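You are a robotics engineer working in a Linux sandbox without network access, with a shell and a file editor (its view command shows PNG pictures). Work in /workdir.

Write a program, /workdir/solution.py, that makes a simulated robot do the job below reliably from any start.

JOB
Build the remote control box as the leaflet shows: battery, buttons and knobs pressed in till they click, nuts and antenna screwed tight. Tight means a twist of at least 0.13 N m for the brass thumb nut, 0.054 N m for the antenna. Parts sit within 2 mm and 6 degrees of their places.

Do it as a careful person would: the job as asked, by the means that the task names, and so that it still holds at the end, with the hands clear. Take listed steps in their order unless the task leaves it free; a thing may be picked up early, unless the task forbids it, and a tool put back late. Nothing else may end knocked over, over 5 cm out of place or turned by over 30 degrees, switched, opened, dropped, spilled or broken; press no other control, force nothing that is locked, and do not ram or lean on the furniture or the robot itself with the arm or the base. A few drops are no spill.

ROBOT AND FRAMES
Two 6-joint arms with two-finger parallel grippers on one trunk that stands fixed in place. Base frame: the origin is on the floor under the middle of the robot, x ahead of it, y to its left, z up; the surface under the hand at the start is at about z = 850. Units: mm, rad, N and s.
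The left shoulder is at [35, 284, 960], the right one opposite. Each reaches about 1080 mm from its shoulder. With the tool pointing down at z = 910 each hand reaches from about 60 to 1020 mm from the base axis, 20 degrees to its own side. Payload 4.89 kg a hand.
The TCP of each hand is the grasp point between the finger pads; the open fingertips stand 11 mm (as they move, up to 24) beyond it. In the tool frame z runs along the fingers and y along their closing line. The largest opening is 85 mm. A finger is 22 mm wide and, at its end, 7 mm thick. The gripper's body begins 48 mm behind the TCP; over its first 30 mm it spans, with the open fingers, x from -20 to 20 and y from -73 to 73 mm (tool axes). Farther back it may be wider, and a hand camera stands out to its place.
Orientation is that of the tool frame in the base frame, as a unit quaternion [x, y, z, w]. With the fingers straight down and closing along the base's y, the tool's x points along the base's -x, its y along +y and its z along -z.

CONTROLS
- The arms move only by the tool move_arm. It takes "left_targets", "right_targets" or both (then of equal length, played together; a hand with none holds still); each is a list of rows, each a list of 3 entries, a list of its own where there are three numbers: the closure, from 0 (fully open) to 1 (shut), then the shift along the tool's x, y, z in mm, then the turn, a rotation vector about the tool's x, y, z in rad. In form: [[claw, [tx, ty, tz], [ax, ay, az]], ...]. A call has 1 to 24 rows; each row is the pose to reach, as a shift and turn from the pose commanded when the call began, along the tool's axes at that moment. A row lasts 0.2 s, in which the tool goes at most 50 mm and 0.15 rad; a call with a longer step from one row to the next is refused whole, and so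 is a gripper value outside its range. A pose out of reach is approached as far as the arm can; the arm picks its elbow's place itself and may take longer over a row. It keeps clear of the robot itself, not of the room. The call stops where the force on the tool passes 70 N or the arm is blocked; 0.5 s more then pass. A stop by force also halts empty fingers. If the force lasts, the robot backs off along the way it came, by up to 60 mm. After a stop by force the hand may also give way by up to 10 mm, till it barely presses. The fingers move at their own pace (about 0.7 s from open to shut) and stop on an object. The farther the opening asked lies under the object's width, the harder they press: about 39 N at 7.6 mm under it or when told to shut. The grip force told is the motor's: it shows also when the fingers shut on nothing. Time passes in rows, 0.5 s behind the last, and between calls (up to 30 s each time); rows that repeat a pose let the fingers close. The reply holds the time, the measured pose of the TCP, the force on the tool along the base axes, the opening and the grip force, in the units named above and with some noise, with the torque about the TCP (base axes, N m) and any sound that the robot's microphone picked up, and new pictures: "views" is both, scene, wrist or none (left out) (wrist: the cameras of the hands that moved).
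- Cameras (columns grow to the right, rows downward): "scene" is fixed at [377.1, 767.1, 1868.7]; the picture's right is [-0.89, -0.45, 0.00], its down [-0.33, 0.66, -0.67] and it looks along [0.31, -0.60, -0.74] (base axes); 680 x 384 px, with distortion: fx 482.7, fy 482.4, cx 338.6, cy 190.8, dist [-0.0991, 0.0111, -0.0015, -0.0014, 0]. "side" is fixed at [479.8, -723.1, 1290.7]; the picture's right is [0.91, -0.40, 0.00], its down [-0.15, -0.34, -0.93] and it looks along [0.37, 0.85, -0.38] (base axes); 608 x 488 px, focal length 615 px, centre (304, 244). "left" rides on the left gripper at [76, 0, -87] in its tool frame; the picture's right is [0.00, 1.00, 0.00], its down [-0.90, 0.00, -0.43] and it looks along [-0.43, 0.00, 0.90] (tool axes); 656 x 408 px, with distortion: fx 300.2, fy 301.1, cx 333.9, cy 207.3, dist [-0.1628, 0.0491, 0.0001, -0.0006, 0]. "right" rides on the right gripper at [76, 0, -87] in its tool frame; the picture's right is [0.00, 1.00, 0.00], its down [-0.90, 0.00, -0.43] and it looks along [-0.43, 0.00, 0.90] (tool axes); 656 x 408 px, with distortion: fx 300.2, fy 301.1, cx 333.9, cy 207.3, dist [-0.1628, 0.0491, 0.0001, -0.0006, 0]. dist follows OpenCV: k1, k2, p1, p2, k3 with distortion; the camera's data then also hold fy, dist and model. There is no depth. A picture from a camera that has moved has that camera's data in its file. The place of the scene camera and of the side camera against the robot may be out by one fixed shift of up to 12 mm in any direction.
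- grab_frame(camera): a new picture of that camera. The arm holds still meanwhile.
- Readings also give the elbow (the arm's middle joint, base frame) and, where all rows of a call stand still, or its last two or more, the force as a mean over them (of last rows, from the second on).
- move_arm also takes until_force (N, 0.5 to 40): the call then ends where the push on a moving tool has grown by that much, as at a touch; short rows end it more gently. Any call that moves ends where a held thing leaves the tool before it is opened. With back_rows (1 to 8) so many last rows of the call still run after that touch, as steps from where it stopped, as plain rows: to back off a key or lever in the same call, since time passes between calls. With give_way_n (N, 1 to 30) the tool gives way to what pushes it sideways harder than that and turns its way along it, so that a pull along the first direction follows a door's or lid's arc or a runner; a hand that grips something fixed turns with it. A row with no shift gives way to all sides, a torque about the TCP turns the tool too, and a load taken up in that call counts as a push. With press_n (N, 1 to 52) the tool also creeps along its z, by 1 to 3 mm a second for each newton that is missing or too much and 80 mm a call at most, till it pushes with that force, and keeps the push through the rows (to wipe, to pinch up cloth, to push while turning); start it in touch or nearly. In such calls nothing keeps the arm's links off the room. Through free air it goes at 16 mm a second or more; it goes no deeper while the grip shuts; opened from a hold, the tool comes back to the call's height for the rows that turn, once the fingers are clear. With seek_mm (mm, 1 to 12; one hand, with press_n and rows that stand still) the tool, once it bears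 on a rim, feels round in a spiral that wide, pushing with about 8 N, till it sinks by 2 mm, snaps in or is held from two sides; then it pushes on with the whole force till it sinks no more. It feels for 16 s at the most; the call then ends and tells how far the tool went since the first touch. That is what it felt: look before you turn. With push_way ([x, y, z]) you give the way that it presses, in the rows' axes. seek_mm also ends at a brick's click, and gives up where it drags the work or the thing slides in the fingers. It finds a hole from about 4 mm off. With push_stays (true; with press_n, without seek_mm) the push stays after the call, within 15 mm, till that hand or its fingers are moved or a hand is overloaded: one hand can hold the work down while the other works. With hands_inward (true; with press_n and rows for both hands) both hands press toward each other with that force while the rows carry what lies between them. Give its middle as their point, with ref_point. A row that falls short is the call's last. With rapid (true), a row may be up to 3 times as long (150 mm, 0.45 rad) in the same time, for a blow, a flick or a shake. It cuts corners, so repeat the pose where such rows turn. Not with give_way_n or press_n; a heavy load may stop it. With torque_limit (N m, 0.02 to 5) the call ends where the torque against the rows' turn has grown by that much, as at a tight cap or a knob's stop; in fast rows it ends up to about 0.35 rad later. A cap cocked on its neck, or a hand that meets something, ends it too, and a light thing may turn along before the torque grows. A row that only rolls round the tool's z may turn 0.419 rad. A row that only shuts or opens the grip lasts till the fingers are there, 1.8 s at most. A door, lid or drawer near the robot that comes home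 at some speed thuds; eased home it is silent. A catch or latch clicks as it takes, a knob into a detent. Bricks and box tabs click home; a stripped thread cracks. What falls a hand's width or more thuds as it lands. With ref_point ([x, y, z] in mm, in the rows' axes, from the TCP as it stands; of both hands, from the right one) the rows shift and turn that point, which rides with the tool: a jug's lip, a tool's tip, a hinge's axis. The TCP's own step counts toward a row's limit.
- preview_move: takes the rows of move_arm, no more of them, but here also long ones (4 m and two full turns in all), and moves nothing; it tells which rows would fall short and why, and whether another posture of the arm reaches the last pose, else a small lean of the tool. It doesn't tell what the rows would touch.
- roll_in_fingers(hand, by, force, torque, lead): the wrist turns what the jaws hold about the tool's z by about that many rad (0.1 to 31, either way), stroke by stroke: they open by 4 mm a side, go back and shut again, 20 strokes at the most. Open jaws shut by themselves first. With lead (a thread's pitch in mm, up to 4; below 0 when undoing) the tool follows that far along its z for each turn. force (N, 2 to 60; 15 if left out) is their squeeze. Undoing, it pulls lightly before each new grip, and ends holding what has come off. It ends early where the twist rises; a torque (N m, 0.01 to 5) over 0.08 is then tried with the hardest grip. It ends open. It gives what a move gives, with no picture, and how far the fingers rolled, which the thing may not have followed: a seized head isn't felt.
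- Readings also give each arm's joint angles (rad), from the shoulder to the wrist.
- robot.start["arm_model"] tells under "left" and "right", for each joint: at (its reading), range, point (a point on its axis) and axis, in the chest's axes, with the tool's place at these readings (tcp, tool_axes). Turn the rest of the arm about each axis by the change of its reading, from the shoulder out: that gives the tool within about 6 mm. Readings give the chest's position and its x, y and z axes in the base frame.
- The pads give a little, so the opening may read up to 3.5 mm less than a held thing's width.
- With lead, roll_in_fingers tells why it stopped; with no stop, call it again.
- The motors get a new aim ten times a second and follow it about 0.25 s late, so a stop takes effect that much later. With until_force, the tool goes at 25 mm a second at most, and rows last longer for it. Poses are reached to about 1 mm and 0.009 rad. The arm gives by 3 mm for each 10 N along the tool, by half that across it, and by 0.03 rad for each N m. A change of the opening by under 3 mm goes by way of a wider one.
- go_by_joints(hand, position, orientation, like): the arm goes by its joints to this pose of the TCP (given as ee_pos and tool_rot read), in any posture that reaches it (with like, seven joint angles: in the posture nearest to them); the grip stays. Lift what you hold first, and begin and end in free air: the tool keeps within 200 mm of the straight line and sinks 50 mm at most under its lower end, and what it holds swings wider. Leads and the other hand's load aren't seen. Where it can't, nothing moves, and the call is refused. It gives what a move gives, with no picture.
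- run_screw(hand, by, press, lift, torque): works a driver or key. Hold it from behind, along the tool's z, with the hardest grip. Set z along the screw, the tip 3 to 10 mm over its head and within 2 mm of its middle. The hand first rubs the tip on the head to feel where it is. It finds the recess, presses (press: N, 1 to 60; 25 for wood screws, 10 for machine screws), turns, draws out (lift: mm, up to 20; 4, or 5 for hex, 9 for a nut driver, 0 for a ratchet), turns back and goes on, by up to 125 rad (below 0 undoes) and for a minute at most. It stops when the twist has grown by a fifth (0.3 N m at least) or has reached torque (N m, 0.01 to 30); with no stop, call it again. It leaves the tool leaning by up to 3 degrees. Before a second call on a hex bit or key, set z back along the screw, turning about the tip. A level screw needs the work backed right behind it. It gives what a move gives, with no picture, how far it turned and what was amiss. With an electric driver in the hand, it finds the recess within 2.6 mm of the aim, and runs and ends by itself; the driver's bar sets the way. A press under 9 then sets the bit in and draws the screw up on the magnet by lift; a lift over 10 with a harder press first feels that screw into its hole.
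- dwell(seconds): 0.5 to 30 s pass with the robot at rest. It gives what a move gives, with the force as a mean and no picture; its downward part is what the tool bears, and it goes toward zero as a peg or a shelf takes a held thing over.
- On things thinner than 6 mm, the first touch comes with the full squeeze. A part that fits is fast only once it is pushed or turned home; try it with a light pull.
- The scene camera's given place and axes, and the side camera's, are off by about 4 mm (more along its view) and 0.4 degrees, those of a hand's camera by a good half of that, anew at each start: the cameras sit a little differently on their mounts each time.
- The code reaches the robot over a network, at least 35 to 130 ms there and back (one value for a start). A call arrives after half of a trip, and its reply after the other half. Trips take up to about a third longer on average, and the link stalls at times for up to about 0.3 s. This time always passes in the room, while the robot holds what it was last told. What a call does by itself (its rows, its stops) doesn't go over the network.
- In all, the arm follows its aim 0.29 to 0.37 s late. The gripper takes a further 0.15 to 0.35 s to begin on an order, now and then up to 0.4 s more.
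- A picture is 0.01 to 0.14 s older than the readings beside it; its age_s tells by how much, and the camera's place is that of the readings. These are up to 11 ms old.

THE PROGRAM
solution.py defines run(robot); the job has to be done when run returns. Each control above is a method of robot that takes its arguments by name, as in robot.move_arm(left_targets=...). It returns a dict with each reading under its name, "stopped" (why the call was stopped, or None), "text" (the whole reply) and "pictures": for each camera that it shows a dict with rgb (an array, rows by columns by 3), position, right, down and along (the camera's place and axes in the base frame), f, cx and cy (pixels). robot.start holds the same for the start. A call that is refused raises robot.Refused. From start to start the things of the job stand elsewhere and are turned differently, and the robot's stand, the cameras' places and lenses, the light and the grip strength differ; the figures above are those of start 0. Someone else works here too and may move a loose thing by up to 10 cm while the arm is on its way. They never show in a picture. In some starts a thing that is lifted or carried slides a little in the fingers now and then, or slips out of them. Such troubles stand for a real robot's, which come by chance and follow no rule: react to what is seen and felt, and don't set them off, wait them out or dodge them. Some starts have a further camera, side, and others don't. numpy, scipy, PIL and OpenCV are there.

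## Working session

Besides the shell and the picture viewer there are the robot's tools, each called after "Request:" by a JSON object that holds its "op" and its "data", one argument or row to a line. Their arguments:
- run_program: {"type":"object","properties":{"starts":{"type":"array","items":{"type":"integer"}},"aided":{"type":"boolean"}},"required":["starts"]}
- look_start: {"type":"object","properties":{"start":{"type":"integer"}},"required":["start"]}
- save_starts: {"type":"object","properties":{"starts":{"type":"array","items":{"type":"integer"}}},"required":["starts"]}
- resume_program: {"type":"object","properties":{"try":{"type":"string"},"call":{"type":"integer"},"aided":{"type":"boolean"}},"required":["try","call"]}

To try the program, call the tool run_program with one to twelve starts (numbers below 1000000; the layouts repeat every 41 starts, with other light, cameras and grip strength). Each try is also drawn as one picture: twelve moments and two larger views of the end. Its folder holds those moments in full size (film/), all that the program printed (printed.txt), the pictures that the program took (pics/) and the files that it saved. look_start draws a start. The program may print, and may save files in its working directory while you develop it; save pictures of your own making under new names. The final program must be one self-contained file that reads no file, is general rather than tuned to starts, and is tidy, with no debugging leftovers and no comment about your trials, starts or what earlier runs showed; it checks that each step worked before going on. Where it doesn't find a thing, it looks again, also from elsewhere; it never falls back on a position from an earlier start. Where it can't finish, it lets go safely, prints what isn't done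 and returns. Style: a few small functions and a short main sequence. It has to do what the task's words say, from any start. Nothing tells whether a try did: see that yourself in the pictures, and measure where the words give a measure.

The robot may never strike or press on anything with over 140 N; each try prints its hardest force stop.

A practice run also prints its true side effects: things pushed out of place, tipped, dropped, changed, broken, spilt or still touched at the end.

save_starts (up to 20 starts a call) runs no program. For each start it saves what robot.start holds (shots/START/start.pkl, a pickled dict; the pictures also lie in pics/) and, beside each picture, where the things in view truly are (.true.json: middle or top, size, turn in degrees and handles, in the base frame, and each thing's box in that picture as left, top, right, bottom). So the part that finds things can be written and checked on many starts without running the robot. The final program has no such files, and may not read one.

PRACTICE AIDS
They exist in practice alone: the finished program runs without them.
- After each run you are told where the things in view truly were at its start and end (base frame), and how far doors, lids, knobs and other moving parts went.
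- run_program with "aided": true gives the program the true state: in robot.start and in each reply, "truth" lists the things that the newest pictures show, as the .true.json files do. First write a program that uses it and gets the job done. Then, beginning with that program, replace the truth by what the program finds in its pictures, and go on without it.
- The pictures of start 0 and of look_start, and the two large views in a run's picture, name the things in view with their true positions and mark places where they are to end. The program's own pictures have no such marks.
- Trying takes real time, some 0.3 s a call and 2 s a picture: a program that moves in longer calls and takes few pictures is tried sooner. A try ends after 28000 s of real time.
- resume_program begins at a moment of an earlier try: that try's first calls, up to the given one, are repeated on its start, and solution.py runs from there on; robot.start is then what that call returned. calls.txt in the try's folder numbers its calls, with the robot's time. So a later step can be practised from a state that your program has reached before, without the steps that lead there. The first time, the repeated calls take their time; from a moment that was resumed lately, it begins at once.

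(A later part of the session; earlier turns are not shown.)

View /workdir/runs/022_start55/film.png

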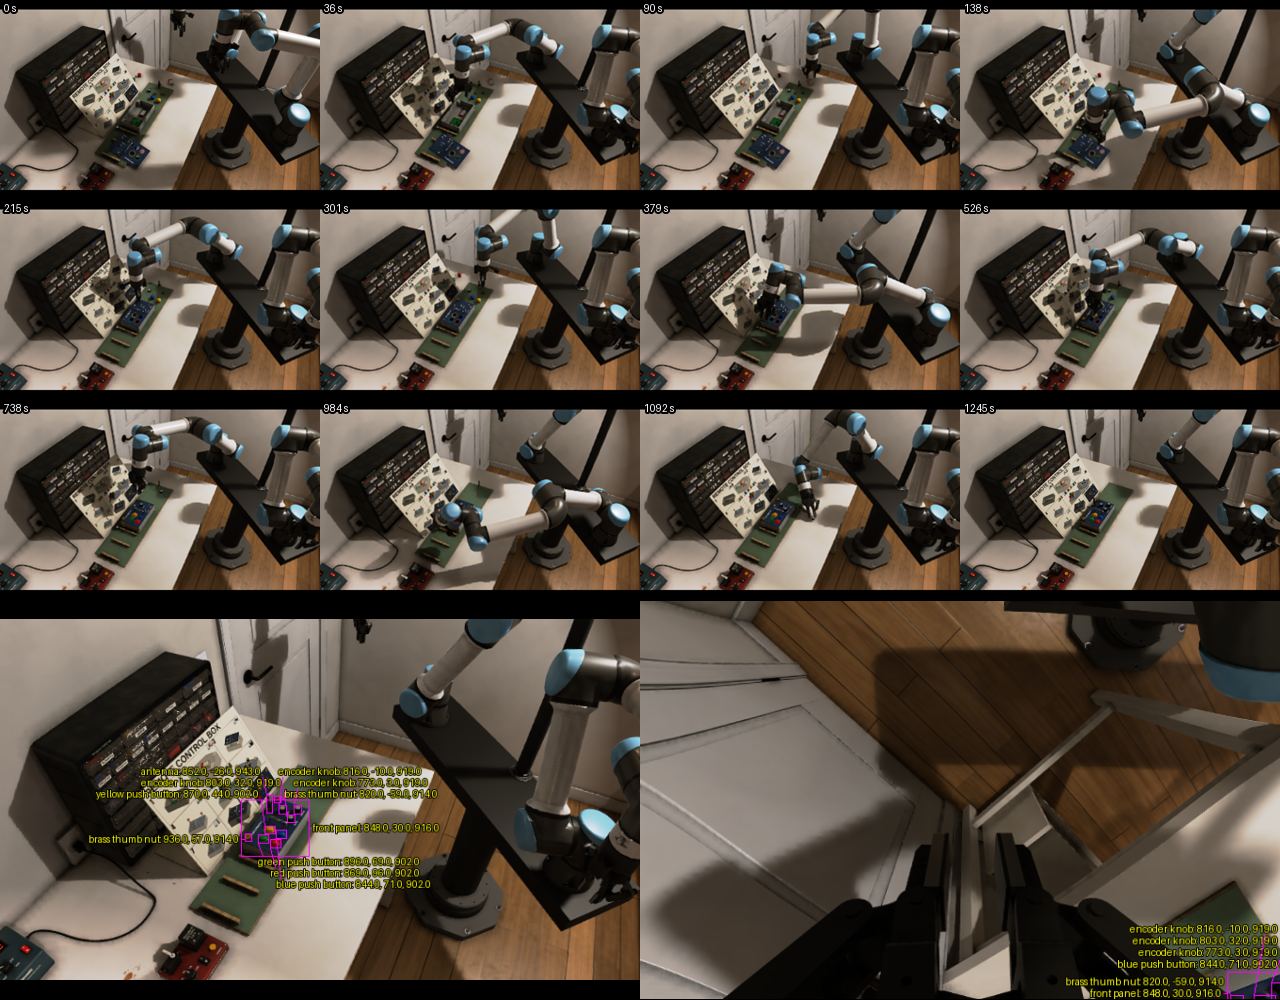

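```bash
cd /workdir; wc -l src/*.py; cat src/g_steps.py | cut -c1-250
```

```text
  105 src/a_geometry.py
   94 src/b_shapes.py
  197 src/c_vision.py
  270 src/d_motion.py
  280 src/e_bench.py
  170 src/f_plan.py
  317 src/g_steps.py
 1433 total


# ---------------------------------------------------------------- handling the parts

def pick(bench, plan, part, views):
    """Shut the fingers on the part, after a last look from right over it."""
    arm = bench.use(plan.arm)
    bench.refresh()
    arm.opening = plan.opening
    arm.travel(arm.backed(plan.pick, max(35, part.corners[:, 2].max() + 35 - plan.pick[2, 3])))
    arm.grip(plan.opening)
    view = arm.look()
    seen = fit(part, [view] + [old for old in views if old.camera is view.camera], [2, 2, 2 * (not is_standing(part)), 0, 0, 0], (5, 3, 2))
    if support(seen, [view]) < 0.15 or distance(seen.point(), part.point()) > 4:
        raise Trouble(f'the {part.kind} is not where it was')
    grasp = shift(*seen.point() - part.point()) @ plan.pick
    if arm.feel(arm.backed(grasp, 8), 6, step=5):
        arm.check_aim()
        arm.feel(grasp, 6, step=3)
    if arm.pose[2, 3] - grasp[2, 3] > (2 if arm.stopped else 3.5):
        raise Trouble(f'the fingers met something on the way to the {part.kind}')
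    arm.grip(0)
    if not -4 < arm.gap - plan.width < 4.5:
        raise Trouble(f'the fingers did not get the {part.kind}')
    x, _, z = place_of(np.linalg.inv(arm.pose) @ grasp)
    arm.held, arm.width, arm.source, arm.clicked = part.at(shift(x, 0, z) @ np.linalg.inv(plan.hold)), plan.width, grasp, False
    bench.loose.remove(part)
    bench.refresh()


def is_fast(arm):
    """Whether the held part resists a light pull. The tool stays raised if it does not."""
    before = arm.aim
    arm.play([raised(before, 4)] * 7)
    fast = arm.force[2] < -1.5
    if fast:
        arm.play([raised(before, 1)])
    return fast


def let_go(arm, room=6):
    """Open and draw back over the part. Returns the part where it was left."""
    part, arm.held = arm.held.at(arm.pose @ arm.held.pose), None
    arm.grip(arm.width + room)
    arm.move(arm.backed(arm.aim, max(15, part.corners[:, 2].max() + 36 - arm.aim[2, 3])))
    return part


def put_down(bench, arm, put):
    arm.travel(raised(put, 20))
    arm.feel(raised(put, 6), 4, step=5)
    arm.feel(raised(put, -4), 3)
    bench.loose.append(let_go(arm, room=8))
    bench.refresh()


def drag_out(bench, part):
    """Draw a part out of a place where the fingers cannot get round it."""
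    plan, way = dragging_plan(bench, part)
    bench.refresh()
    if plan.cost == np.inf:
        raise Trouble(f'the {part.kind} cannot be reached where it lies')
    arm = bench.use(plan.arm)
    arm.grip(0)
    arm.travel(arm.backed(plan.put, 18))
    arm.feel(arm.backed(plan.put, -6), 3)
    arm.bear_down(arm.line(arm.aim, shift(*way) @ arm.aim, 2.5), 4)
    arm.move(arm.backed(arm.aim, 25))
    part.pose = shift(*0.8 * way) @ part.pose


def fetch(bench, kind, seat):
    """Bring a part of this kind over its seat, by way of the table if need be.
    Returns the arm that holds it, and whether it turned out to be fast in its seat already."""
    for _ in range(8):
        part, views = locate(bench, kind)
        plan, direct = next_move(bench, part, seat)
        if plan is NO_PLAN:
            drag_out(bench, part)
            continue
        arm, at_box = plan.arm, bench.is_at_box(part.middle) and kind != 'panel'
        pick(bench, plan, part, views)
        if at_box and is_fast(arm):
            if distance(bench.local(part.point())[:2], seat[:2]) < 4:
                return arm, True
            let_go(arm)
            raise Trouble(f'what looked like a {kind} is fast on the box')
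        arm.move(arm.lifted(arm.aim, arm.aim[2, 3] + 15))
        if direct:
            arm.travel(raised(plan.put, SPECS[kind].lands - SPECS[kind].freed + 8))
            return arm, False
        put_down(bench, arm, plan.put)
    raise Trouble(f'the {kind} does not come to stand')


def line_up(bench, arm, seat):
    """Measure the held part and the box in one picture. Returns the tool pose that has the part in its seat."""
    view, held = arm.look(), arm.held.at(arm.pose @ arm.held.pose)
    part = fit(held, [view], [3, 1.5, 0, 0, 0, 0] if is_round(held.kind) else [3, 1.5, 1, 1, 8 if held.kind == 'panel' else 1.5, 2], (12, 8, 5, 3, 2, 2))
    if support(part, [view]) < SPECS[held.kind].shows:
        raise Trouble(f'the {held.kind} has shifted in the fingers')
    view.hide(part.corners, margin=7)
    box = fit(bench.box, [view], [2, 2, 0.7, 0, 0, 0.7])
    if held.kind == 'panel' or support(box, [view]) < 0.25:
        box = bench.box
    sight, deeper = part.middle - place_of(view.pose), box.point()[2] - TABLE
    bench.box = box.at(raised(box.pose, -deeper))
    seen, goal = shift(*sight * deeper / sight[2]) @ part.pose, box.pose @ shift(*seat)
    off_aim = shift(*place_of(np.linalg.inv(arm.aim) @ arm.pose))
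    return (shift(*place_of(goal) - place_of(seen)) if is_round(held.kind) else goal @ np.linalg.inv(seen)) @ arm.aim @ off_aim


def note_slide(arm, higher):
    """The part touched with the tool this much higher than expected, so it sits that much lower in the fingers."""
    arm.held = arm.held.at(shift(*-higher * arm.pose[2, :3]) @ arm.held.pose)


def insert(bench, arm, seat):
    """Lower the held part into its seat, feeling round for it where it catches, and let go of it."""
    spec = SPECS[arm.held.kind]
    for attempt in range(5):
        home = line_up(bench, arm, seat)
        arm.move(raised(home, spec.lands + 3))
        arm.feel(raised(home, spec.enters - 3), 8)
        height = arm.pose[2, 3] - home[2, 3]
        if height > spec.lands + 2:
            note_slide(arm, height - spec.lands)
        elif height > spec.enters:
            arm.bear_down([arm.aim] * 2, 12, seek_mm=3 + attempt)
        if arm.pose[2, 3] - home[2, 3] <= spec.enters:
            break
        arm.move(raised(home, max(height, spec.lands) + 6))
    else:
        raise Trouble(f'the {arm.held.kind} does not go in')
    depth = spec.freed or -6
    arm.feel(raised(arm.aim, min(0, home[2, 3] + depth - arm.aim[2, 3])), 6 if arm.held.kind == 'panel' else 16)
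    let_go(arm)


def press_home(bench, arm, kind, seat):
    """Press on the part with shut fingers until it clicks."""
    for force in (15, 25, 40):
        if arm.clicked:
            return
        if arm.opening:
            pose = pressing_plan(arm, bench.box.point(*seat) + UP * Thing(kind, np.eye(4)).corners[:, 2].max()).put
            arm.grip(0)
            arm.travel(raised(pose, 18))
        arm.feel(raised(pose, -force / 2 - 3), force, step=2)
        arm.move(raised(pose, 18))
    if not arm.clicked:
        raise Trouble(f'the {kind} did not click home')


def check_panel(bench, arm, seat):
    views = arm.look_at(bench.box.point(*seat), 120, (-45, 45))
    panel = fit(Thing('panel', bench.box.pose @ shift(*seat)), views, [3, 3, 3, 2, 2, 2])
    if support(panel, views) < BELIEVABLE or distance(bench.local(panel.point()), seat) > 2.5 or tilt_of(panel.pose) > 1.2:
        bench.loose.append(panel)
        raise Trouble('the panel does not sit on the case')
    bench.box = Thing('closed case', bench.box.pose).joined('panel', seat)
    bench.box = fit(bench.box, views, [2, 2, 0, 0, 0, 1], calibrate=True)


# ---------------------------------------------------------------- screwing

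def held_point(arm):
    return place_of(arm.aim @ arm.held.pose)


def stroke_range(bench, arm, seat):
    """How far the tool can turn clockwise and back about the held part's axis, all the way down to its seat."""
    spec, foot = SPECS[arm.held.kind], held_point(arm)
    poses = shift(*foot[:2], bench.box.point(*seat)[2] + 2) @ SPINS @ shift(*-foot) @ arm.aim
    costs = with_clearance(arm, poses, effort(arm, poses, spec.lands), arm.width + 6)
    for limit in (max(costs.min() + 8, costs[0]), np.inf):
        ahead, behind = [runs[0] for runs in free_runs(np.isfinite(costs) & (costs <= limit))]
        if ahead + behind >= 120:
            break
    if ahead + behind < 20:
        raise Trouble(f'there is no room to turn the {arm.held.kind}')
    return ahead, behind


def stroke(arm, opening, angle, drift=0 * UP, **options):
    """Set the opening, then turn the tool clockwise about the held part's axis while it drifts along.
    Returns whether the twist ended the stroke."""
    foot, arm.opening = held_point(arm), opening
    shares = np.linspace(0, 1, 2 + int(abs(angle) / (20 if tilt_of(arm.aim) < 6 else 12)))
    poses = [shift(*foot + share * drift) @ spin(-share * angle) @ shift(*-foot) @ arm.aim for share in shares]
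    if not arm.play(poses, rapid=True, **options) and 'torque' not in (arm.stopped or ''):
        raise Trouble(f'the {arm.name} arm was stopped: {arm.stopped or "out of reach"}')
    return bool(arm.stopped)


def start_thread(bench, arm, seat):
    """Set the held part on its thread and turn it until it holds against a light pull."""
    spec, (ahead, behind) = SPECS[arm.held.kind], stroke_range(bench, arm, seat)
    if ahead < 120:
        stroke(arm, 0, -min(behind, 120 - ahead))
    misses = [0, 0, 1.2, -1.2, 2.4, -2.4]
    for _ in range(14):
        home = shift(*misses[0] * np.cross(arm.aim[:3, 1], UP)) @ line_up(bench, arm, seat)
        arm.move(raised(home, spec.lands + 2))
        arm.feel(raised(home, spec.lands - 5), 3, step=1)
        higher = arm.pose[2, 3] - home[2, 3] - spec.lands
        if higher > 2.2:
            note_slide(arm, higher)
        elif distance(arm.pose[:2, 3], home[:2, 3]) < 1.1:
            arm.held = arm.held.at(shift(*(bench.box.point(*seat) - place_of(home @ arm.held.pose)) * [1, 1, 0] @ home[:3, :3]) @ arm.held.pose)
            angle = min(150, stroke_range(bench, arm, seat)[0])
            arm.play([raised(home, spec.lands + higher - 1.5)])
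            stroke(arm, 0, angle, -UP * angle / 360)
            if is_fast(arm):
                return
            stroke(arm, 0, -angle)
            misses.append(misses.pop(0))
        arm.move(raised(home, spec.lands + max(higher, 0) + 6))
    raise Trouble(f'the {arm.held.kind} does not take the thread')


def tighten(bench, arm, seat):
    """Screw the held part down, stroke by stroke, until its twist has ended two strokes running."""
    spec, foot, lowest = SPECS[arm.held.kind], held_point(arm), bench.box.point(*seat)[2]
    stops = turned = 0
    while turned < 360 * (spec.lands + 4):
        ahead, behind = stroke_range(bench, arm, seat)
        behind = min(behind, 50) if stops else behind
        foot = np.append(foot[:2] + np.clip(arm.force[:2] / 10, -0.5, 0.5), min(foot[2], held_point(arm)[2]))
        stroke(arm, arm.width + 6, -behind, foot - held_point(arm))
        sink = min((ahead + behind) / 360, foot[2] - lowest)
        stops = stops + 1 if stroke(arm, spec.squeeze, ahead + behind, -sink * UP, torque_limit=spec.twist) else 0
        turned += max(ahead + behind, 30)
        if arm.gap < arm.width - 4:
            break
        if stops >= 2 and min(foot[2], held_point(arm)[2]) < lowest + 2:
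            return
    raise Trouble(f'the {arm.held.kind} did not screw down')


# ---------------------------------------------------------------- the job

STEPS = [('battery', (40, -7.8, CASE_FLOOR)), ('panel', (0, 0, PANEL_FACE)), *[('nut', (*at, PANEL_FACE)) for at in STUDS[::-1]],
         *[(colour + ' button', (*at, PANEL_FACE - 20)) for colour, at in RINGS.items()],
         *[('knob', (*at, PANEL_FACE + 3)) for at in SHAFTS], ('antenna', (*POST, PANEL_FACE + 2))]


def install(bench, kind, seat):
    """Take a part of this kind to its seat and make it fast there."""
    if kind == 'panel' or bench.disturbed:
        views = measure_box(bench, bench.left if kind == 'panel' else bench.right, (-45, 45))
        if views and kind != 'panel':
            scan(bench, views, bench.box.point(), (100, 63), kind, only=True)
    arm, fast = fetch(bench, kind, seat)
    if SPECS[kind].twist:
        if not fast:
            start_thread(bench, arm, seat)
        try:
            tighten(bench, arm, seat)
        finally:
            if arm.held:
                let_go(arm)
    elif fast:
        let_go(arm)
    else:
        insert(bench, arm, seat)
        if kind != 'panel':
            press_home(bench, arm, kind, seat)
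    if kind == 'panel':
        check_panel(bench, arm, seat)
    else:
        bench.box = bench.box.joined(kind, seat)
    bench.seats.append(seat)
    bench.disturbed = False
    bench.refresh()


def recover(bench):
    """Put back what a hand still holds, and get both hands up and empty."""
    bench.disturbed = True
    for arm in (bench.left, bench.right):
        if arm.held and arm.gap > arm.width - 4 and not is_fast(arm):
            arm.move(arm.lifted(arm.aim, arm.aim[2, 3] + 15))
            put_down(bench, arm, arm.source)
        arm.held = None
        if arm.aim[2, 3] < TABLE + 130:
            arm.grip(max(arm.opening, arm.gap + 6))
            arm.move(arm.backed(arm.aim, 50))


def withdraw(bench):
    for arm in (bench.left, bench.right):
        arm.park()


def persist(bench, action, *arguments):
    """Try an action a few times. Returns whether it worked."""
    for _ in range(7):
        try:
            action(bench, *arguments)
            return True
        except Exception as trouble:
            print('trouble:', trouble)
            try:
                recover(bench)
            except Exception as trouble:
                print('trouble in getting clear:', trouble)
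    return False


def run(robot):
    bench, steps = Bench(robot), list(STEPS)
    if persist(bench, find_things):
        while steps and persist(bench, install, *steps[0]):
            steps.pop(0)
    persist(bench, withdraw)
    print('not done: ' + ', '.join(kind for kind, _ in steps) if steps else 'the box is built')
```

```bash
cd /workdir; cat src/d_motion.py | cut -c1-250; cat dev/hook.py | cut -c1-250; cat dev/audit.py
```

```text
# ---------------------------------------------------------------- keeping clear

def tip_length(opening):
    """How far the fingertips stand beyond the TCP."""
    return np.sqrt(57 ** 2 - (opening / 2 - 5) ** 2) - 32


def finger_points(opening):
    """Points on the outside of both fingers, in the tool frame."""
    points = []
    for back in np.arange(0, 49, 4):
        thickness = np.interp(back, [0, 5, 48], [7, 12.5, 30.5])
        outline = [(x, 1) for x in np.linspace(-11, 11, 7)] + list(grid([-11, 11], [0, 0.35, 0.7]))
        points += [(x, side * (opening / 2 + share * thickness), tip_length(opening) - back)
                   for x, share in outline for side in (-1, 1)]
    return np.array(points)


def body_points(opening):
    """Points on the gripper's body, its camera and the flange, in the tool frame."""
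    half, level = opening / 2, tip_length(opening) - 50
    links = np.linspace([half + 33, level], [63 + opening / 8, -60 - opening / 3.3], 5)
    return np.vstack([grid(np.linspace(-20, 20, 4), np.linspace(-half - 20, half + 20, 7), [level]),
                      [(x, side * y, z) for y, z in links for x in (-14, 0, 14) for side in (-1, 1)],
                      grid([-20, 20], np.linspace(-40, 40, 7), [-48, -63, -78]),
                      grid(np.linspace(35, 102, 6), np.linspace(-25, 25, 4), [-72, -98, -125]),
                      lathe((42, -85), (42, -115), (55, -145), (55, -190))])


class Room:
    """A height map of all that the hands must not touch."""
    CORNER = np.array([100, -900])
    MARGINS = [(1, 7), (3, 11), (8, 20)]

    def __init__(self):
        self.front = np.array([-1.0, 0, 0])
        self.furnish([])
        self.update([])

    def raise_to(self, heights, things):
        for thing, piece in [(thing, piece) for thing in things for piece in thing.pieces if piece.solid]:
            corners = apply(thing.pose, piece.corners) - [*self.CORNER, 0]
            low, high = np.clip([corners.min(0)[:2], corners.max(0)[:2] + 2], 0, heights.shape).astype(int)
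            x, y = np.ogrid[low[0]:high[0], low[1]:high[1]]
            top, bottom = np.inf, -np.inf
            for a, b, c, d in np.unique(ConvexHull(corners).equations.round(5), axis=0):
                level = -(a * x + b * y + d) / (c or 1e-6)
                top, bottom = (np.minimum(top, level), bottom) if c >= 0 else (top, np.maximum(bottom, level))
            heights[x, y] = np.maximum(heights[x, y], np.where(top >= bottom, top, 0))
        return heights

    def furnish(self, things):
        self.fixed = self.raise_to(np.full((1400, 1800), TABLE, np.float32), things)

    def update(self, things):
        heights, self.maps, grown = self.raise_to(self.fixed.copy(), things), {}, 0
        for margin in sorted(np.ravel(self.MARGINS)):
            heights = cv2.dilate(heights, disc(margin - grown))
            self.maps[margin], grown = heights, margin

    def above(self, points, margin):
        """Height of the points over all that stands within the margin."""
        cells = np.clip(np.rint(points[..., :2]).astype(int) - self.CORNER, 0, np.subtract(self.fixed.shape, 1))
        return points[..., 2] - self.maps[margin][cells[..., 0], cells[..., 1]]

    def headroom(self, arm, poses, opening):
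        """For each pair of margins and each tool pose, how far the hand could sink before it came too near to something."""
        fingers = apply(poses, finger_points(opening))
        body = np.concatenate([apply(poses, body_points(opening)), arm.wrist_points(poses)], axis=-2)
        return np.array([np.minimum(self.above(fingers, near).min(-1) - 0.7, self.above(body, far).min(-1) - far)
                         for near, far in self.MARGINS])


# ---------------------------------------------------------------- the arms

CARRYING_HEIGHT = 43


class Arm:
    """One arm with its gripper and camera. It keeps track of the commanded pose, called the aim, and of the part
    that it holds: its pose in the tool frame, its width between the fingers and where the tool took it."""

    def __init__(self, robot, name, room):
        self.robot, self.name, self.room = robot, name, room
        self.side = 1 if name == 'left' else -1
        self.base = np.add(robot.start['chest position'], robot.start['arm_model'][name]['point'][0])
        self.camera, self.clicked, self.parking = Camera(), False, shift(320, 600 * self.side, 1120) @ DOWN
        self.read(robot.start)
        self.aim, self.opening = self.pose, 85.0
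        self.held = self.width = self.source = None

    def read(self, reply):
        self.pose = shift(*reply[self.name + '_ee_pos'])
        self.pose[:3, :3] = Rotation.from_quat(reply[self.name + '_tool_rot']).as_matrix()
        self.force = np.array(reply[self.name + '_contact_force'])
        self.torque = np.array(reply[self.name + '_ft_torque'])
        self.gap, self.text, self.stopped = reply[self.name + '_finger_gap'], reply['text'], reply['stopped']
        self.clicked |= bool(re.search('heard.*(snap|click)', self.text))

    def wrist(self, place, along):
        """The wrist's centre, the axis of its middle joint and the normal of the arm's plane."""
        centre = place - 242 * along
        out = (centre - self.base)[..., :2]
        swing = np.arctan2(out[..., 1], out[..., 0]) + self.side * np.arcsin(134 / np.maximum(distance(out, 0), 134))
        normal = np.stack([-np.sin(swing), np.cos(swing), 0 * swing], -1)
        return centre, unit(np.cross(along, normal)), normal

    def wrist_points(self, poses):
        centre, axis, normal = self.wrist(place_of(poses), poses[..., :3, 2])
        joints = np.stack([centre, centre - 100 * axis, centre - 100 * axis + 134 * self.side * normal], -2)
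        ball = lathe((30, -55), (65, -20))[::2]
        return (joints[..., None, :] + ball).reshape(*joints.shape[:-2], -1, 3)

    def stretch(self, place, along):
        """Distance from the shoulder to the forearm's end."""
        centre, axis, normal = self.wrist(place, along)
        return distance(centre - 100 * axis + 134 * self.side * normal, self.base)

    def roll(self, poses):
        """Angle of the last joint."""
        _, axis, _ = self.wrist(place_of(poses), poses[..., :3, 2])
        return np.degrees(np.arctan2((axis * poses[..., :3, 1]).sum(-1), -(axis * poses[..., :3, 0]).sum(-1)))

    def reaches(self, poses):
        stretch = self.stretch(place_of(poses), poses[..., :3, 2])
        return (stretch < 803) & (stretch > 280) & (np.abs(self.roll(poses)) < 163)

    def posed(self, place, along, roll, limit=805):
        """The tool pose with this direction and roll, drawn toward the shoulder until it is in reach."""
        while self.stretch(place, along) > limit:
            place = place - 2 * unit((place - self.base) * [1, 1, 0])
        _, axis, _ = self.wrist(place, along)
        x = -(turn(roll * along)[:3, :3] @ axis)
        pose = shift(*place)
        pose[:3, :3] = np.column_stack([x, np.cross(along, x), along])
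        return pose

    def line(self, start, goal, step=42):
        """Poses along a straight line, with the last joint kept away from its stops."""
        ends = np.array([[*place_of(p), *p[:3, 2], self.roll(p)] for p in (start, goal)])
        count = max(1, int(np.ceil(distance(*ends[:, :3]) / step)))
        limit = max(805, *self.stretch(ends[:, :3], ends[:, 3:6]) + 1)
        while True:
            path = [self.posed(v[:3], unit(v[3:6]), v[6], limit) for v in np.linspace(*ends, count + 1)[1:-1]] + [goal]
            steps = np.linalg.inv([start] + path[:-1]) @ path
            if distance(rotation_of(steps), 0).max() < 8.3 and distance(place_of(steps), 0).max() < 48:
                return path
            count += 1

    def play(self, poses, **options):
        """Run through the poses, one a row. Returns whether the last was reached."""
        for first in range(0, len(poses), 24):
            chunk = np.array(poses[first:first + 24])
            steps = np.linalg.inv(self.aim) @ chunk
            rows, last = [], np.zeros(3)
            for move, angles in zip(place_of(steps), np.radians(rotation_of(steps))):
                last = angles - 2 * np.pi * unit(angles) if distance(angles, last) > np.pi else angles
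                rows.append([1 - self.opening / 85, move.tolist(), last.tolist()])
            self.read(self.robot.move_arm(**{self.name + '_targets': rows}, **options))
            way, self.aim = place_of(chunk[-1]) - place_of(self.aim), chunk[-1]
            if 'left the tool' in self.text:
                self.aim, self.held = self.pose, None
                raise Trouble(f'a part slipped out of the {self.name} hand')
            if 'press_n' in options or re.search('measured one|out of reach', self.text):
                self.aim = self.pose
                return False
            if self.stopped:
                self.aim = shift(*way * ((place_of(self.pose) - place_of(self.aim)) @ way) / (way @ way + 1e-9)) @ self.aim
                return False
        return True

    def move(self, *poses):
        """Move through free air along straight lines."""
        path = [p for start, goal in zip([self.aim, *poses], poses) for p in self.line(start, goal)]
        if not self.play(path):
            raise Trouble(f'the {self.name} arm was stopped: {self.stopped or "out of reach"}')
        self.check_aim()

    def check_aim(self):
        """Hold the aim against the pose reached in free air. The arm scatters, so a small miss counts for little."""
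        error = np.linalg.inv(self.aim) @ self.pose
        error = np.append(place_of(error), rotation_of(error))
        self.aim = self.aim @ nudge(error if np.abs(error / [4, 4, 3, 1, 1, 1]).max() > 1 else 0.12 * error)

    def feel(self, goal, force, step=1.5):
        """Move in short rows until the goal or a touch of this force. Returns whether the goal was reached."""
        return self.play(self.line(self.aim, goal, step), until_force=force)

    def bear_down(self, poses, force, **options):
        """Run through the poses while pressing downward with this force."""
        self.play(poses, press_n=force, push_way=(-self.aim[2, :3]).tolist(), **options)

    def grip(self, opening):
        self.opening = float(np.clip(opening, 0, 85))
        self.play([self.aim])

    def lifted(self, pose, height):
        place = place_of(pose) + UP * max(0, height - pose[2, 3])
        return self.posed(place, pose[:3, 2], self.roll(pose))

    def backed(self, pose, rise):
        """The pose drawn upward without moving along the closing line."""
        way = UP - pose[:3, 1] * pose[2, 1]
        return self.lifted(shift(*way * rise / way[2]) @ pose, 0)

    def headroom(self, path):
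        """For each pose how far the hand could sink and still be well clear, with what it holds."""
        path, opening = np.array(path), max(self.opening, self.gap)
        points, level = finger_points(opening)[:26], TABLE
        if self.held:
            corners = self.held.at(np.eye(4)).corners
            box = grid(*[np.linspace(low, high, 2 + int((high - low) / 15)) for low, high in zip(corners.min(0), corners.max(0))])
            points, level = np.vstack([points, apply(self.held.pose, box)]), TABLE + CARRYING_HEIGHT
        points = apply(path, points)
        return np.min([self.room.above(points, 11).min(-1) - 10, points[..., 2].min(-1) - level,
                       self.room.headroom(self, path, opening)[-1]], axis=0)

    def way(self, corners):
        """A path by these corners that rises over what is in the way, and how far it rises at each pose."""
        path = [corners[0]] + [p for a, b in zip(corners, corners[1:]) for p in self.line(a, b, 20)]
        needed, rows = ndimage.maximum_filter1d(np.maximum(-self.headroom(path), 0), 3), np.arange(len(path))
        rises = (needed - 15 * np.abs(rows[:, None] - rows)).max(1)
        return [self.lifted(pose, pose[2, 3] + rise) if rise else pose for pose, rise in zip(path, rises)], rises

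    def travel(self, goal):
        """Go to the goal on a short and low way that is well clear of everything, slowly if a part is held."""
        best, least, climbing = None, np.inf, np.inf
        for detours in sorted(grid(*[range(0, 211, 70)] * 2).tolist(), key=sum):
            if sum(detours) > 10 * climbing:
                break
            corners = [self.lifted(shift(*detour * self.room.front) @ pose, 0) for detour, pose in zip(detours, (self.aim, goal)) if detour]
            path, rises = self.way([self.aim, *corners, goal])
            if len(path) + rises.sum() / 30 < least and rises.max() < 250 and self.headroom(path).min() > -3:
                best, least, climbing = path, len(path) + rises.sum() / 30, rises.sum() / 30
        if best is None:
            raise Trouble('no clear way')
        stops = [self.aim, *best[:-1:1 if self.held else 2], best[-1], goal]
        self.move(*[pose for before, pose in zip(stops, stops[1:]) if np.abs(pose - before).max() > 0.01 or pose is goal])

    def heading(self, point):
        return np.degrees(np.arctan2(*(point - self.base)[1::-1]))

    def viewpoint(self, point, standoff, roll):
        """A pose that points the tool at the point, as steeply as the arm can."""
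        for lean, aside, more in sorted(grid(range(0, 61, 5), [0, -40, 40], range(0, 200, 25)).tolist(),
                                        key=lambda way: way[0] + abs(way[1]) / 4 + way[2] / 2):
            facing = spin(self.heading(point) + aside) @ pitch(-lean) @ spin(roll - aside) @ DOWN
            pose = shift(*point) @ facing @ shift(z=-standoff - more)
            if self.reaches(pose) and self.headroom([pose])[0] > 0:
                return pose
        raise Trouble('no place to look from')

    def look(self):
        return View(self.robot.grab_frame(camera=self.name)['pictures'][self.name], self)

    def look_at(self, point, standoff, rolls):
        views = []
        for roll in sorted(rolls, key=lambda roll: abs(roll + self.roll(self.aim))):
            self.travel(self.viewpoint(point, standoff, roll))
            views.append(self.look())
        return views

    def is_parked(self):
        return distance(place_of(self.pose), place_of(self.parking)) < 20

    def park(self):
        if not self.is_parked():
            self.travel(self.parking)


# ================================================================ development hook
import pickle, time, traceback, base64, zlib
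np.set_printoptions(precision=2, suppress=True, linewidth=220)
LOG = open('log.txt', 'w')
class Dev: calls = FIRST_CALL; clock = 0.0; depth = 0; truth = {}; bench = None; views = []; states = {}
class Budget(BaseException): pass
def log(*a): print(*a, file=LOG, flush=True)
_print = print
def print(*a, **k):
    _print(*a, **k)
    if 'file' not in k: log('!!', *a)
def extra(r):
    t = ' | '.join(l for l in r['text'].split('\n') if l and not l.startswith(('left_', 'right_', 'chest', 'clock', 'left joints', 'right joints', 'truth')))
    return re.sub("the force on the tool changed by as much as was asked.*?got", 'TOUCH', t).replace('; the commanded pose is now the measured one', '')[:260]
class Spy:
    def __init__(s, robot): s.r = robot; s.start = robot.start; s.Refused = robot.Refused
    def move_arm(s, **k):
        if Dev.clock > BUDGET: raise Budget
        Dev.calls += 1; r = s.r.move_arm(**k); Dev.clock = r['clock']
        n = 'left' if 'left_targets' in k else 'right'; rows = k[n + '_targets']; p = np.array(r[n + '_ee_pos']); b = Dev.bench
        R = Rotation.from_quat(r[n + '_tool_rot']).as_matrix()
        log(f"   #{Dev.calls} t{r['clock']:.0f} {n[0]} {len(rows)}r c{rows[-1][0]:.2f}", {a: v for a, v in k.items() if 'targets' not in a and a != 'push_way'} or '',
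            'p', (b.local(p) + [0, 0, 850] if b and b.box else p).round(1), f'tilt {np.degrees(np.arccos(min(1, -R[2, 2]))):.1f} yaw {np.degrees(np.arctan2(R[1, 1], R[0, 1])):.0f}',
            'f', np.array(r[n + '_contact_force']), 'tz', r[n + '_ft_torque'][2], 'gap', r[n + '_finger_gap'], r[n + '_finger_force'], extra(r))
        return r
    def grab_frame(s, **k):
        Dev.calls += 1; r = s.r.grab_frame(**k); Dev.truth = [t for t in r.get('truth') or [] if 'centre' in t]
        return r
def kind_of(name):
    return {'brass thumb nut': 'nut', 'encoder knob': 'knob', 'nine-volt battery': 'battery', 'front panel': 'panel', 'antenna': 'antenna', 'control case': 'case'}.get(name, name.replace(' push', '') if 'push button' in name else None)
def told(t):
    c = t.at(np.eye(4)).corners; mid = t.point(*(c.min(0) + c.max(0)) / 2); out = f'{t.kind} {Dev.bench.local(t.point()).round(1)} tilt {tilt_of(t.pose):.0f}'
    same = [u for u in Dev.truth if kind_of(u['name']) == t.kind]
    if same:
        u = min(same, key=lambda u: distance(u['centre'], mid)); out += f" (err {(mid - u['centre']).round(1)} true tilt {u.get('tilt')})"
    return out
_look = Arm.look
def look(arm):
    v = _look(arm); b = Dev.bench
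    Dev.views.append(dict(call=Dev.calls, arm=arm.name, tool=arm.pose.copy(), gap=arm.gap, offset=arm.camera.offset.copy(), truth=Dev.truth, box=b.box.pose.copy(), seats=len(b.seats),
                          held=arm.held and (arm.held.kind, arm.held.pose.copy()), loose=[(t.kind, t.pose.copy()) for t in b.loose]))
    log(f'   #{Dev.calls} look {arm.name}'); return v
Arm.look = look
def snapshot(b):
    return dict(box=b.box.pose, seats=list(b.seats), fixtures=[(t.kind, t.pose) for t in b.fixtures], loose=[(t.kind, t.pose) for t in b.loose],
                arms={a.name: dict(offset=a.camera.offset, information=a.camera.information, aim=a.aim, opening=a.opening) for a in (b.left, b.right)})
def restore(b, st):
    b.furnish(st['box'], ()); b.fixtures = [Thing(*t) for t in st['fixtures']]; b.room.furnish(b.fixtures); b.loose = [Thing(*t) for t in st['loose']]
    for (kind, seat), _ in zip(STEPS, st['seats']):
        b.box = (Thing('closed case', b.box.pose) if kind == 'panel' else b.box).joined(kind, seat); b.seats.append(seat)
    for a in (b.left, b.right):
        d = st['arms'][a.name]; a.camera.offset, a.camera.information, a.aim, a.opening = d['offset'], d['information'], d['aim'], d['opening']
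    b.refresh(); del STEPS[:len(b.seats)]
def dump(): pickle.dump(dict(views=Dev.views, states=Dev.states), open('dev.pkl', 'wb'))
def traced(name, after=None):
    f = globals()[name]
    def g(*a, **k):
        t, c = time.process_time(), Dev.clock
        if name == 'install':
            Dev.states[Dev.calls] = snapshot(a[0]); dump()
            if len(a[0].seats) >= STOP_AFTER: raise Budget
        log(f'> {name} #{Dev.calls} t{c:.0f}', *[x for x in a if isinstance(x, (str, tuple)) and not isinstance(x, Plan)])
        r = f(*a, **k)
        log(f'< {name} +{Dev.clock - c:.0f}s cpu {time.process_time() - t:.1f}', after(r, *a) if after else '')
        return r
    globals()[name] = g
_support = support
def support(thing, views):
    r = _support(thing, views)
    if sys._getframe(1).f_code.co_name in ('line_up', 'pick', 'check_panel', 'measure_box', 'look_closely', 'find_leaflet', 'is_seated', 'sight', 'find_things'):
        log('     support', sys._getframe(1).f_code.co_name, told(thing), round(r, 2))
    return r
import sys
for n in ('find_things', 'measure_box', 'install', 'pick', 'insert', 'press_home', 'start_thread', 'tighten', 'drag_out', 'put_down', 'check_panel', 'recover'):
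    if n in globals(): traced(n)
for n in ('survey', 'find_panel'): traced(n, lambda r, b, *a: '; '.join(told(t) for t in b.loose))
traced('look_closely', lambda r, b, g: r and told(r[0]) + f' up {r[0].pose[2, 2]:.2f}' + (f' print {print_on(r[0], r[1]):.2f}' if r[0].kind == 'battery' else ''))
traced('next_move', lambda r, *a: r[0].arm and f'{r[0].arm.name} cost {r[0].cost:.0f} direct {r[1]} tilt {tilt_of(r[0].pick):.0f}/{tilt_of(r[0].put):.0f} opening {r[0].opening}')
traced('line_up', lambda r, b, arm, seat: f'move {(place_of(r) - place_of(arm.aim)).round(2)} box {b.box.point().round(2)} held at {place_of(arm.held.pose).round(1)}')
_init = Bench.__init__
def init(b, robot):
    _init(b, robot); Dev.bench = b
    if STATE: restore(b, pickle.loads(zlib.decompress(base64.b64decode(STATE))))
Bench.__init__ = init
if STATE: find_things = lambda bench: None
_persist = persist
def persist(bench, action, *a):
    n = [0]
    def limited(bench, *a):
        n[0] += 1
        if SKIP and n[0] > 3 and action is install:
            log('!! GIVING UP', a); bench.seats.append(a[1]); return
        try: action(bench, *a)
        except (Trouble, bench.robot.Refused): raise
        except Exception: log('!! CRASH', traceback.format_exc()); raise Trouble('crash')
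    return _persist(bench, limited, *a)
_run = run
def run(robot):
    try: _run(Spy(robot))
    except Budget: log('budget reached')
    except Exception: log(traceback.format_exc()); _print(traceback.format_exc()[-600:])
    finally: dump(); _print('clock', Dev.clock, 'cpu', round(time.process_time()))
"""audit.py prefix...: clicks, twists, forces"""
import re,glob,sys
for pre in sys.argv[1:]:
  for f in sorted(glob.glob(f'/workdir/runs/{pre}_start*/log.txt')):
    kind=None; out=[]; fmax=0; snaps=0; tq=[]; seeks=0; ups=0; oth=set()
    for l in open(f):
        if l.startswith('> install'): kind=l.split()[4]; snaps=0; tq=[]
        m=re.search(r' f \[(.*?)\] tz (\S+)',l)
        if m: fmax=max(fmax,max(abs(float(x)) for x in m[1].split()))
        if 'heard' in l:
            h=re.search(r'heard: ([^|]*)',l)[1].strip(); snaps+=len(re.findall('snap|click',h)); oth|={x.strip() for x in h.split(',')}-{'snap'}
        if 'seek_mm' in l: seeks+=1
        if l.startswith('> line_up'): ups+=1
        if 'torque_limit' in l and 'stopped' in l: tq.append(re.search(r'(\d+\.\d+) N m',l.split('gap')[1])[1] if 'N m' in l else m[2])
        if l.startswith('< install'): out.append(kind[:3]+(':'+'/'.join(tq) if kind in('nut','antenna') else '' if snaps==1 or kind=='panel' else f'!{snaps}') if kind in ('nut','antenna') or (snaps!=1 and kind!='panel') else '.')
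    print(f.split('/')[-2],' '.join(out),'| fmax',fmax,'seeks',seeks,'line_ups',ups,oth or '')
```

```bash
cd /workdir; python3 dev/audit.py 022 | cut -c1-250; cat src/f_plan.py | sed -n 1,40p | cut -c1-250; for r in 022_start70 022_start71; do echo == $r; grep -n 'torque_limit.*stopped' runs/$r/log.txt | cut -c1-330; done
```

```text
022_start55 . . nut:-0.15/-0.18 nut:-0.15/-0.22 . . . . . . . ant:-0.03/-0.03 | fmax 11.4 seeks 2 line_ups 13 
022_start59 . . nut:-0.16/-0.22 nut:-0.16/-0.23 . . . . . . . ant:-0.08/-0.07 | fmax 13.0 seeks 1 line_ups 12 
022_start64 . . nut:-0.12/-0.11 nut:-0.13/-0.1 . . . . . . . ant:-0.06/-0.04 | fmax 14.1 seeks 0 line_ups 12 
022_start65 . . nut:-0.11/-0.17 nut:-0.25/-0.2 . . . . . . . ant:-0.05/-0.08 | fmax 12.4 seeks 2 line_ups 13 
022_start66 . . nut:-0.11/-0.22 nut:-0.18/-0.05 . . . . . . . ant:-0.06/-0.02 | fmax 11.7 seeks 2 line_ups 12 
022_start67 . . nut:-0.14/-0.18 nut:0.07/-0.03 . . . . . . . ant:-0.02/-0.07 | fmax 11.6 seeks 1 line_ups 12 
022_start69 . . nut:-0.12/-0.14 nut:-0.17/-0.09 . . . . . . . ant:-0.11/-0.09 | fmax 14.7 seeks 0 line_ups 12 
022_start70 . . nut:-0.13/-0.09 nut:0.05/-0.07 . . . . . . . ant:-0.03/-0.05 | fmax 11.5 seeks 1 line_ups 13 
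022_start71 . . nut:-0.12/-0.2 nut:-0.06/-0.08 . . . . . . . ant:0.0/-0.07 | fmax 10.3 seeks 0 line_ups 13 
022_start72 . . nut:-0.16/-0.14 nut:-0.02/-0.28 . . . . . . . ant:-0.06/-0.09 | fmax 12.0 seeks 1 line_ups 13 
022_start73 . . nut:-0.21/-0.15 nut:-0.22/-0.39 . . . . . . . ant:-0.02/-0.01 | fmax 13.5 seeks 1 line_ups 12 
022_start75 . . nut:-0.16/-0.21 nut:-0.19/-0.22 . . . . . . . ant:-0.06/0.02 | fmax 12.0 seeks 1 line_ups 14 


# ---------------------------------------------------------------- choosing grasps

# A grip: a frame on the part whose y axis is the closing line, the part's width there, how far the fingertips reach
# beyond the frame's origin, and how much less will do where room is short.
Grip = namedtuple('Grip', 'frame width depth spare', defaults=[6, 2.5])
# grips: the first is the one for the seat, the others serve to turn a part over; lands: how high over its seat a part
# meets it; enters: from which height on the seat guides it; freed: how high over its seat the hand lets go; twist: the
# torque that tells a tight thread; squeeze: the opening asked for while turning; rights: the tilt from which it falls
# back upright; shows: the least share of its outline that is seen in the hand.
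Spec = namedtuple('Spec', 'grips lands enters freed twist squeeze rights shows', defaults=[5, 0, None, 0, 22, 0.25])
SPECS = {'battery': Spec([Grip(shift(2, 0, 16), 26, spare=0), Grip(shift(z=8.6), 26, 2.5), Grip(shift(z=8.6) @ tip(90), 17, 2.5),
                          Grip(shift(z=8.6) @ spin(90), 48, 2.5)], lands=8),
         'panel': Spec([Grip(shift(2, -6, 24), 6, 8)], lands=8),
         'nut': Spec([Grip(shift(z=8.5), 20), Grip(shift(z=4), 20), Grip(shift(z=6) @ tip(90), 12)], lands=4.5, twist=0.14),
         'knob': Spec([Grip(shift(z=11), 20), Grip(shift(z=5), 20), Grip(shift(z=8) @ tip(90), 16, 4)], lands=15, enters=8),
         'antenna': Spec([Grip(shift(z=11), 15)], lands=6, twist=0.07, squeeze=9, rights=5),
         **{colour + ' button': Spec([Grip(shift(z=21.3), 28), Grip(shift(z=7), 24), Grip(shift(z=13.7) @ tip(90), 27.5, 4)],
                                     lands=20, enters=17, freed=14, rights=16, shows=0.1) for colour in RINGS}}
SPIN_STEP = 5
SPINS = spin(-np.arange(0, 360, SPIN_STEP))
TIGHTNESS_COSTS = np.array([np.inf, 25, 6, 0])
DETOUR_COST = 45

# hold: the tool's pose on the part; pick and put: the tool's poses at both ends. Costs are roughly in seconds.
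Plan = namedtuple('Plan', 'cost arm hold width pick opening put', defaults=[None] * 6)
NO_PLAN = Plan(np.inf)


def holds(kind, for_seat):
    """The ways to hold a part, as tool poses on it, with their widths and costs."""
    if kind == 'panel':
        ways = grid(range(-40, 41, 5), [90, 270], range(-40, 41, 5), [0], [0])
    else:
        ways = grid([0], [0] if is_round(kind) else [0, 180], range(-65, 66, 5) if for_seat else range(-180, 180, 5), [0, -6, 6], [0, 1])
    rock, side, lean, across, short = ways.T
    grips = SPECS[kind].grips[:1 if for_seat else None]
    poses = [grip.frame @ pitch(rock) @ spin(side) @ pitch(lean) @ DOWN @ shift(z=grip.depth - tip_length(grip.width))
             @ nudge(np.column_stack([-across, 0 * across, -short * grip.spare, np.zeros((len(ways), 3))])) for grip in grips]
== 022_start70
216:   #129 t328 r 18r c1.00 {'rapid': True, 'torque_limit': 0.14} p [ 87.3  36.4 932.1] tilt 0.3 yaw 77 f [-1.1  0.   0.4] tz -0.13 gap 18.0 21.3 stopped in row 13 (right hand): the torque grew by the amount asked
218:   #131 t331 r 11r c1.00 {'rapid': True, 'torque_limit': 0.14} p [ 93.8  40.  932.3] tilt 0.6 yaw 114 f [-7.9 -3.4 -0.4] tz -0.09 gap 17.7 21.1 stopped in row 4 (right hand): the torque grew by the amount asked
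295:   #191 t512 r 11r c1.00 {'rapid': True, 'torque_limit': 0.14} p [-78.9  41.1 935.5] tilt 25.2 yaw 88 f [-0.3 -2.6 -0.2] tz 0.05 gap 18.2 21.7 stopped in row 10 (right hand): the torque grew by the amount asked
297:   #193 t516 r 9r c1.00 {'rapid': True, 'torque_limit': 0.14} p [-79.   44.3 934.6] tilt 25.2 yaw 136 f [3.  0.1 0. ] tz -0.07 gap 17.8 21.0 stopped in row 3 (right hand): the torque grew by the amount asked
610:   #370 t901 r 13r c0.89 {'rapid': True, 'torque_limit': 0.07} p [ 37.2  43.5 939.7] tilt 0.1 yaw -12 f [-0.6  0.5 -0.4] tz -0.03 gap 15.1 13.7 stopped in row 13 (right hand): the torque grew by the amount asked
612:   #372 t905 r 6r c0.89 {'rapid': True, 'torque_limit': 0.07} p [ 35.6  44.7 939.4] tilt 0.6 yaw 34 f [ 1.   1.1 -0.1] tz -0.05 gap 14.8 13.2 stopped in row 4 (right hand): the torque grew by the amount asked
== 022_start71
229:   #143 t413 r 18r c1.00 {'rapid': True, 'torque_limit': 0.14} p [ 81.8  45.1 935.6] tilt 5.2 yaw 155 f [ 1.4  0.4 -0.4] tz -0.12 gap 18.0 22.8 stopped in row 9 (right hand): the torque grew by the amount asked
231:   #145 t417 r 14r c1.00 {'rapid': True, 'torque_limit': 0.14} p [ 82.7  44.6 935.5] tilt 5.1 yaw -166 f [ 1.7 -1.5  0.3] tz -0.2 gap 18.4 22.7 stopped in row 4 (right hand): the torque grew by the amount asked
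308:   #201 t588 l 14r c1.00 {'rapid': True, 'torque_limit': 0.14} p [-74.4  42.4 938.1] tilt 30.3 yaw 118 f [0.9 0.1 0.1] tz -0.06 gap 19.2 22.5 stopped in row 4 (left hand): the torque grew by the amount asked
310:   #203 t592 l 14r c1.00 {'rapid': True, 'torque_limit': 0.14} p [-76.3  42.9 937.1] tilt 30.6 yaw 123 f [-1.1 -1.7  0.2] tz -0.08 gap 18.1 23.2 stopped in row 4 (left hand): the torque grew by the amount asked
632:   #387 t982 r 17r c0.89 {'rapid': True, 'torque_limit': 0.07} p [ 35.9  43.6 937.9] tilt 0.2 yaw -120 f [0.  1.4 0.9] tz 0.0 gap 14.5 12.3 stopped in row 5 (right hand): the torque grew by the amount asked
634:   #389 t986 r 17r c0.89 {'rapid': True, 'torque_limit': 0.07} p [ 35.8  42.5 938.1] tilt 0.3 yaw -107 f [-0.3  0.   0.6] tz -0.07 gap 14.5 13.8 stopped in row 4 (right hand): the torque grew by the amount asked
```

```bash
cd /workdir; ls runs | tail -15; ls runs/022_start70; cat runs/022_start70/printed.txt | tail -20 | cut -c1-300; head -c 1500 runs/022_start70/calls.txt
```

```text
021_start56
021_start57
021_start63
022_start55
022_start59
022_start64
022_start65
022_start66
022_start67
022_start69
022_start70
022_start71
022_start72
022_start73
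022_start75
calls.txt
dev.pkl
film
film.png
log.txt
pics
printed.txt
solution.py
trouble: the battery is not where it was
the box is built
clock 912.0 cpu 145
1 4.8 s move_arm
2 8.2 s move_arm
3 8.3 s grab_frame
4 10.8 s move_arm
5 11.0 s grab_frame
6 14.1 s move_arm
7 14.2 s grab_frame
8 19.4 s move_arm
9 19.5 s grab_frame
10 24.6 s move_arm
11 24.8 s grab_frame
12 31.9 s move_arm
13 37.3 s move_arm
14 37.5 s grab_frame
15 40.5 s move_arm
16 40.7 s grab_frame
17 43.8 s move_arm
18 43.9 s grab_frame
19 49.6 s move_arm
20 49.7 s grab_frame
21 51.8 s move_arm
22 51.9 s grab_frame
23 54.0 s move_arm
24 54.1 s grab_frame
25 75.5 s move_arm
26 75.7 s grab_frame
27 79.4 s move_arm
28 79.5 s grab_frame
29 85.9 s move_arm
30 86.8 s move_arm
31 87.0 s grab_frame
32 88.2 s move_arm
33 89.4 s move_arm
34 92.5 s move_arm
35 92.6 s grab_frame
36 95.9 s move_arm
37 96.0 s grab_frame
38 100.3 s move_arm
39 100.5 s grab_frame
40 104.8 s move_arm
41 104.9 s grab_frame
42 111.1 s move_arm
43 113.1 s move_arm
44 113.2 s grab_frame
45 118.6 s move_arm
46 118.7 s grab_frame
47 122.6 s move_arm
48 122.7 s grab_frame
49 126.5 s move_arm
50 126.7 s grab_frame
51 139.1 s move_arm
52 140.0 s move_arm
53 140.2 s grab_frame
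54 142.3 s move_arm
55 143.7 s move_arm
56 145.0 s move_arm
57 146.3 s move_arm
58 151.0 s move_arm
59 151.2 s grab_frame
60 152.4 s move_arm
61 154.6 s move_arm
62 156.6 s move_arm
63 158.4 s move_arm
64 159.3 s move_arm
65 164.5 s move_arm
66 170.1 s move_arm
67 170.2 s grab_frame
68 173.5 s move_arm
69 173.7 s grab_frame
70 178.3 s move_arm
71 178.5 s grab_frame
72 181.8 s move_arm
73 181.9 s grab_frame
74 188.5 s move_arm
75 189.5 s mo
```

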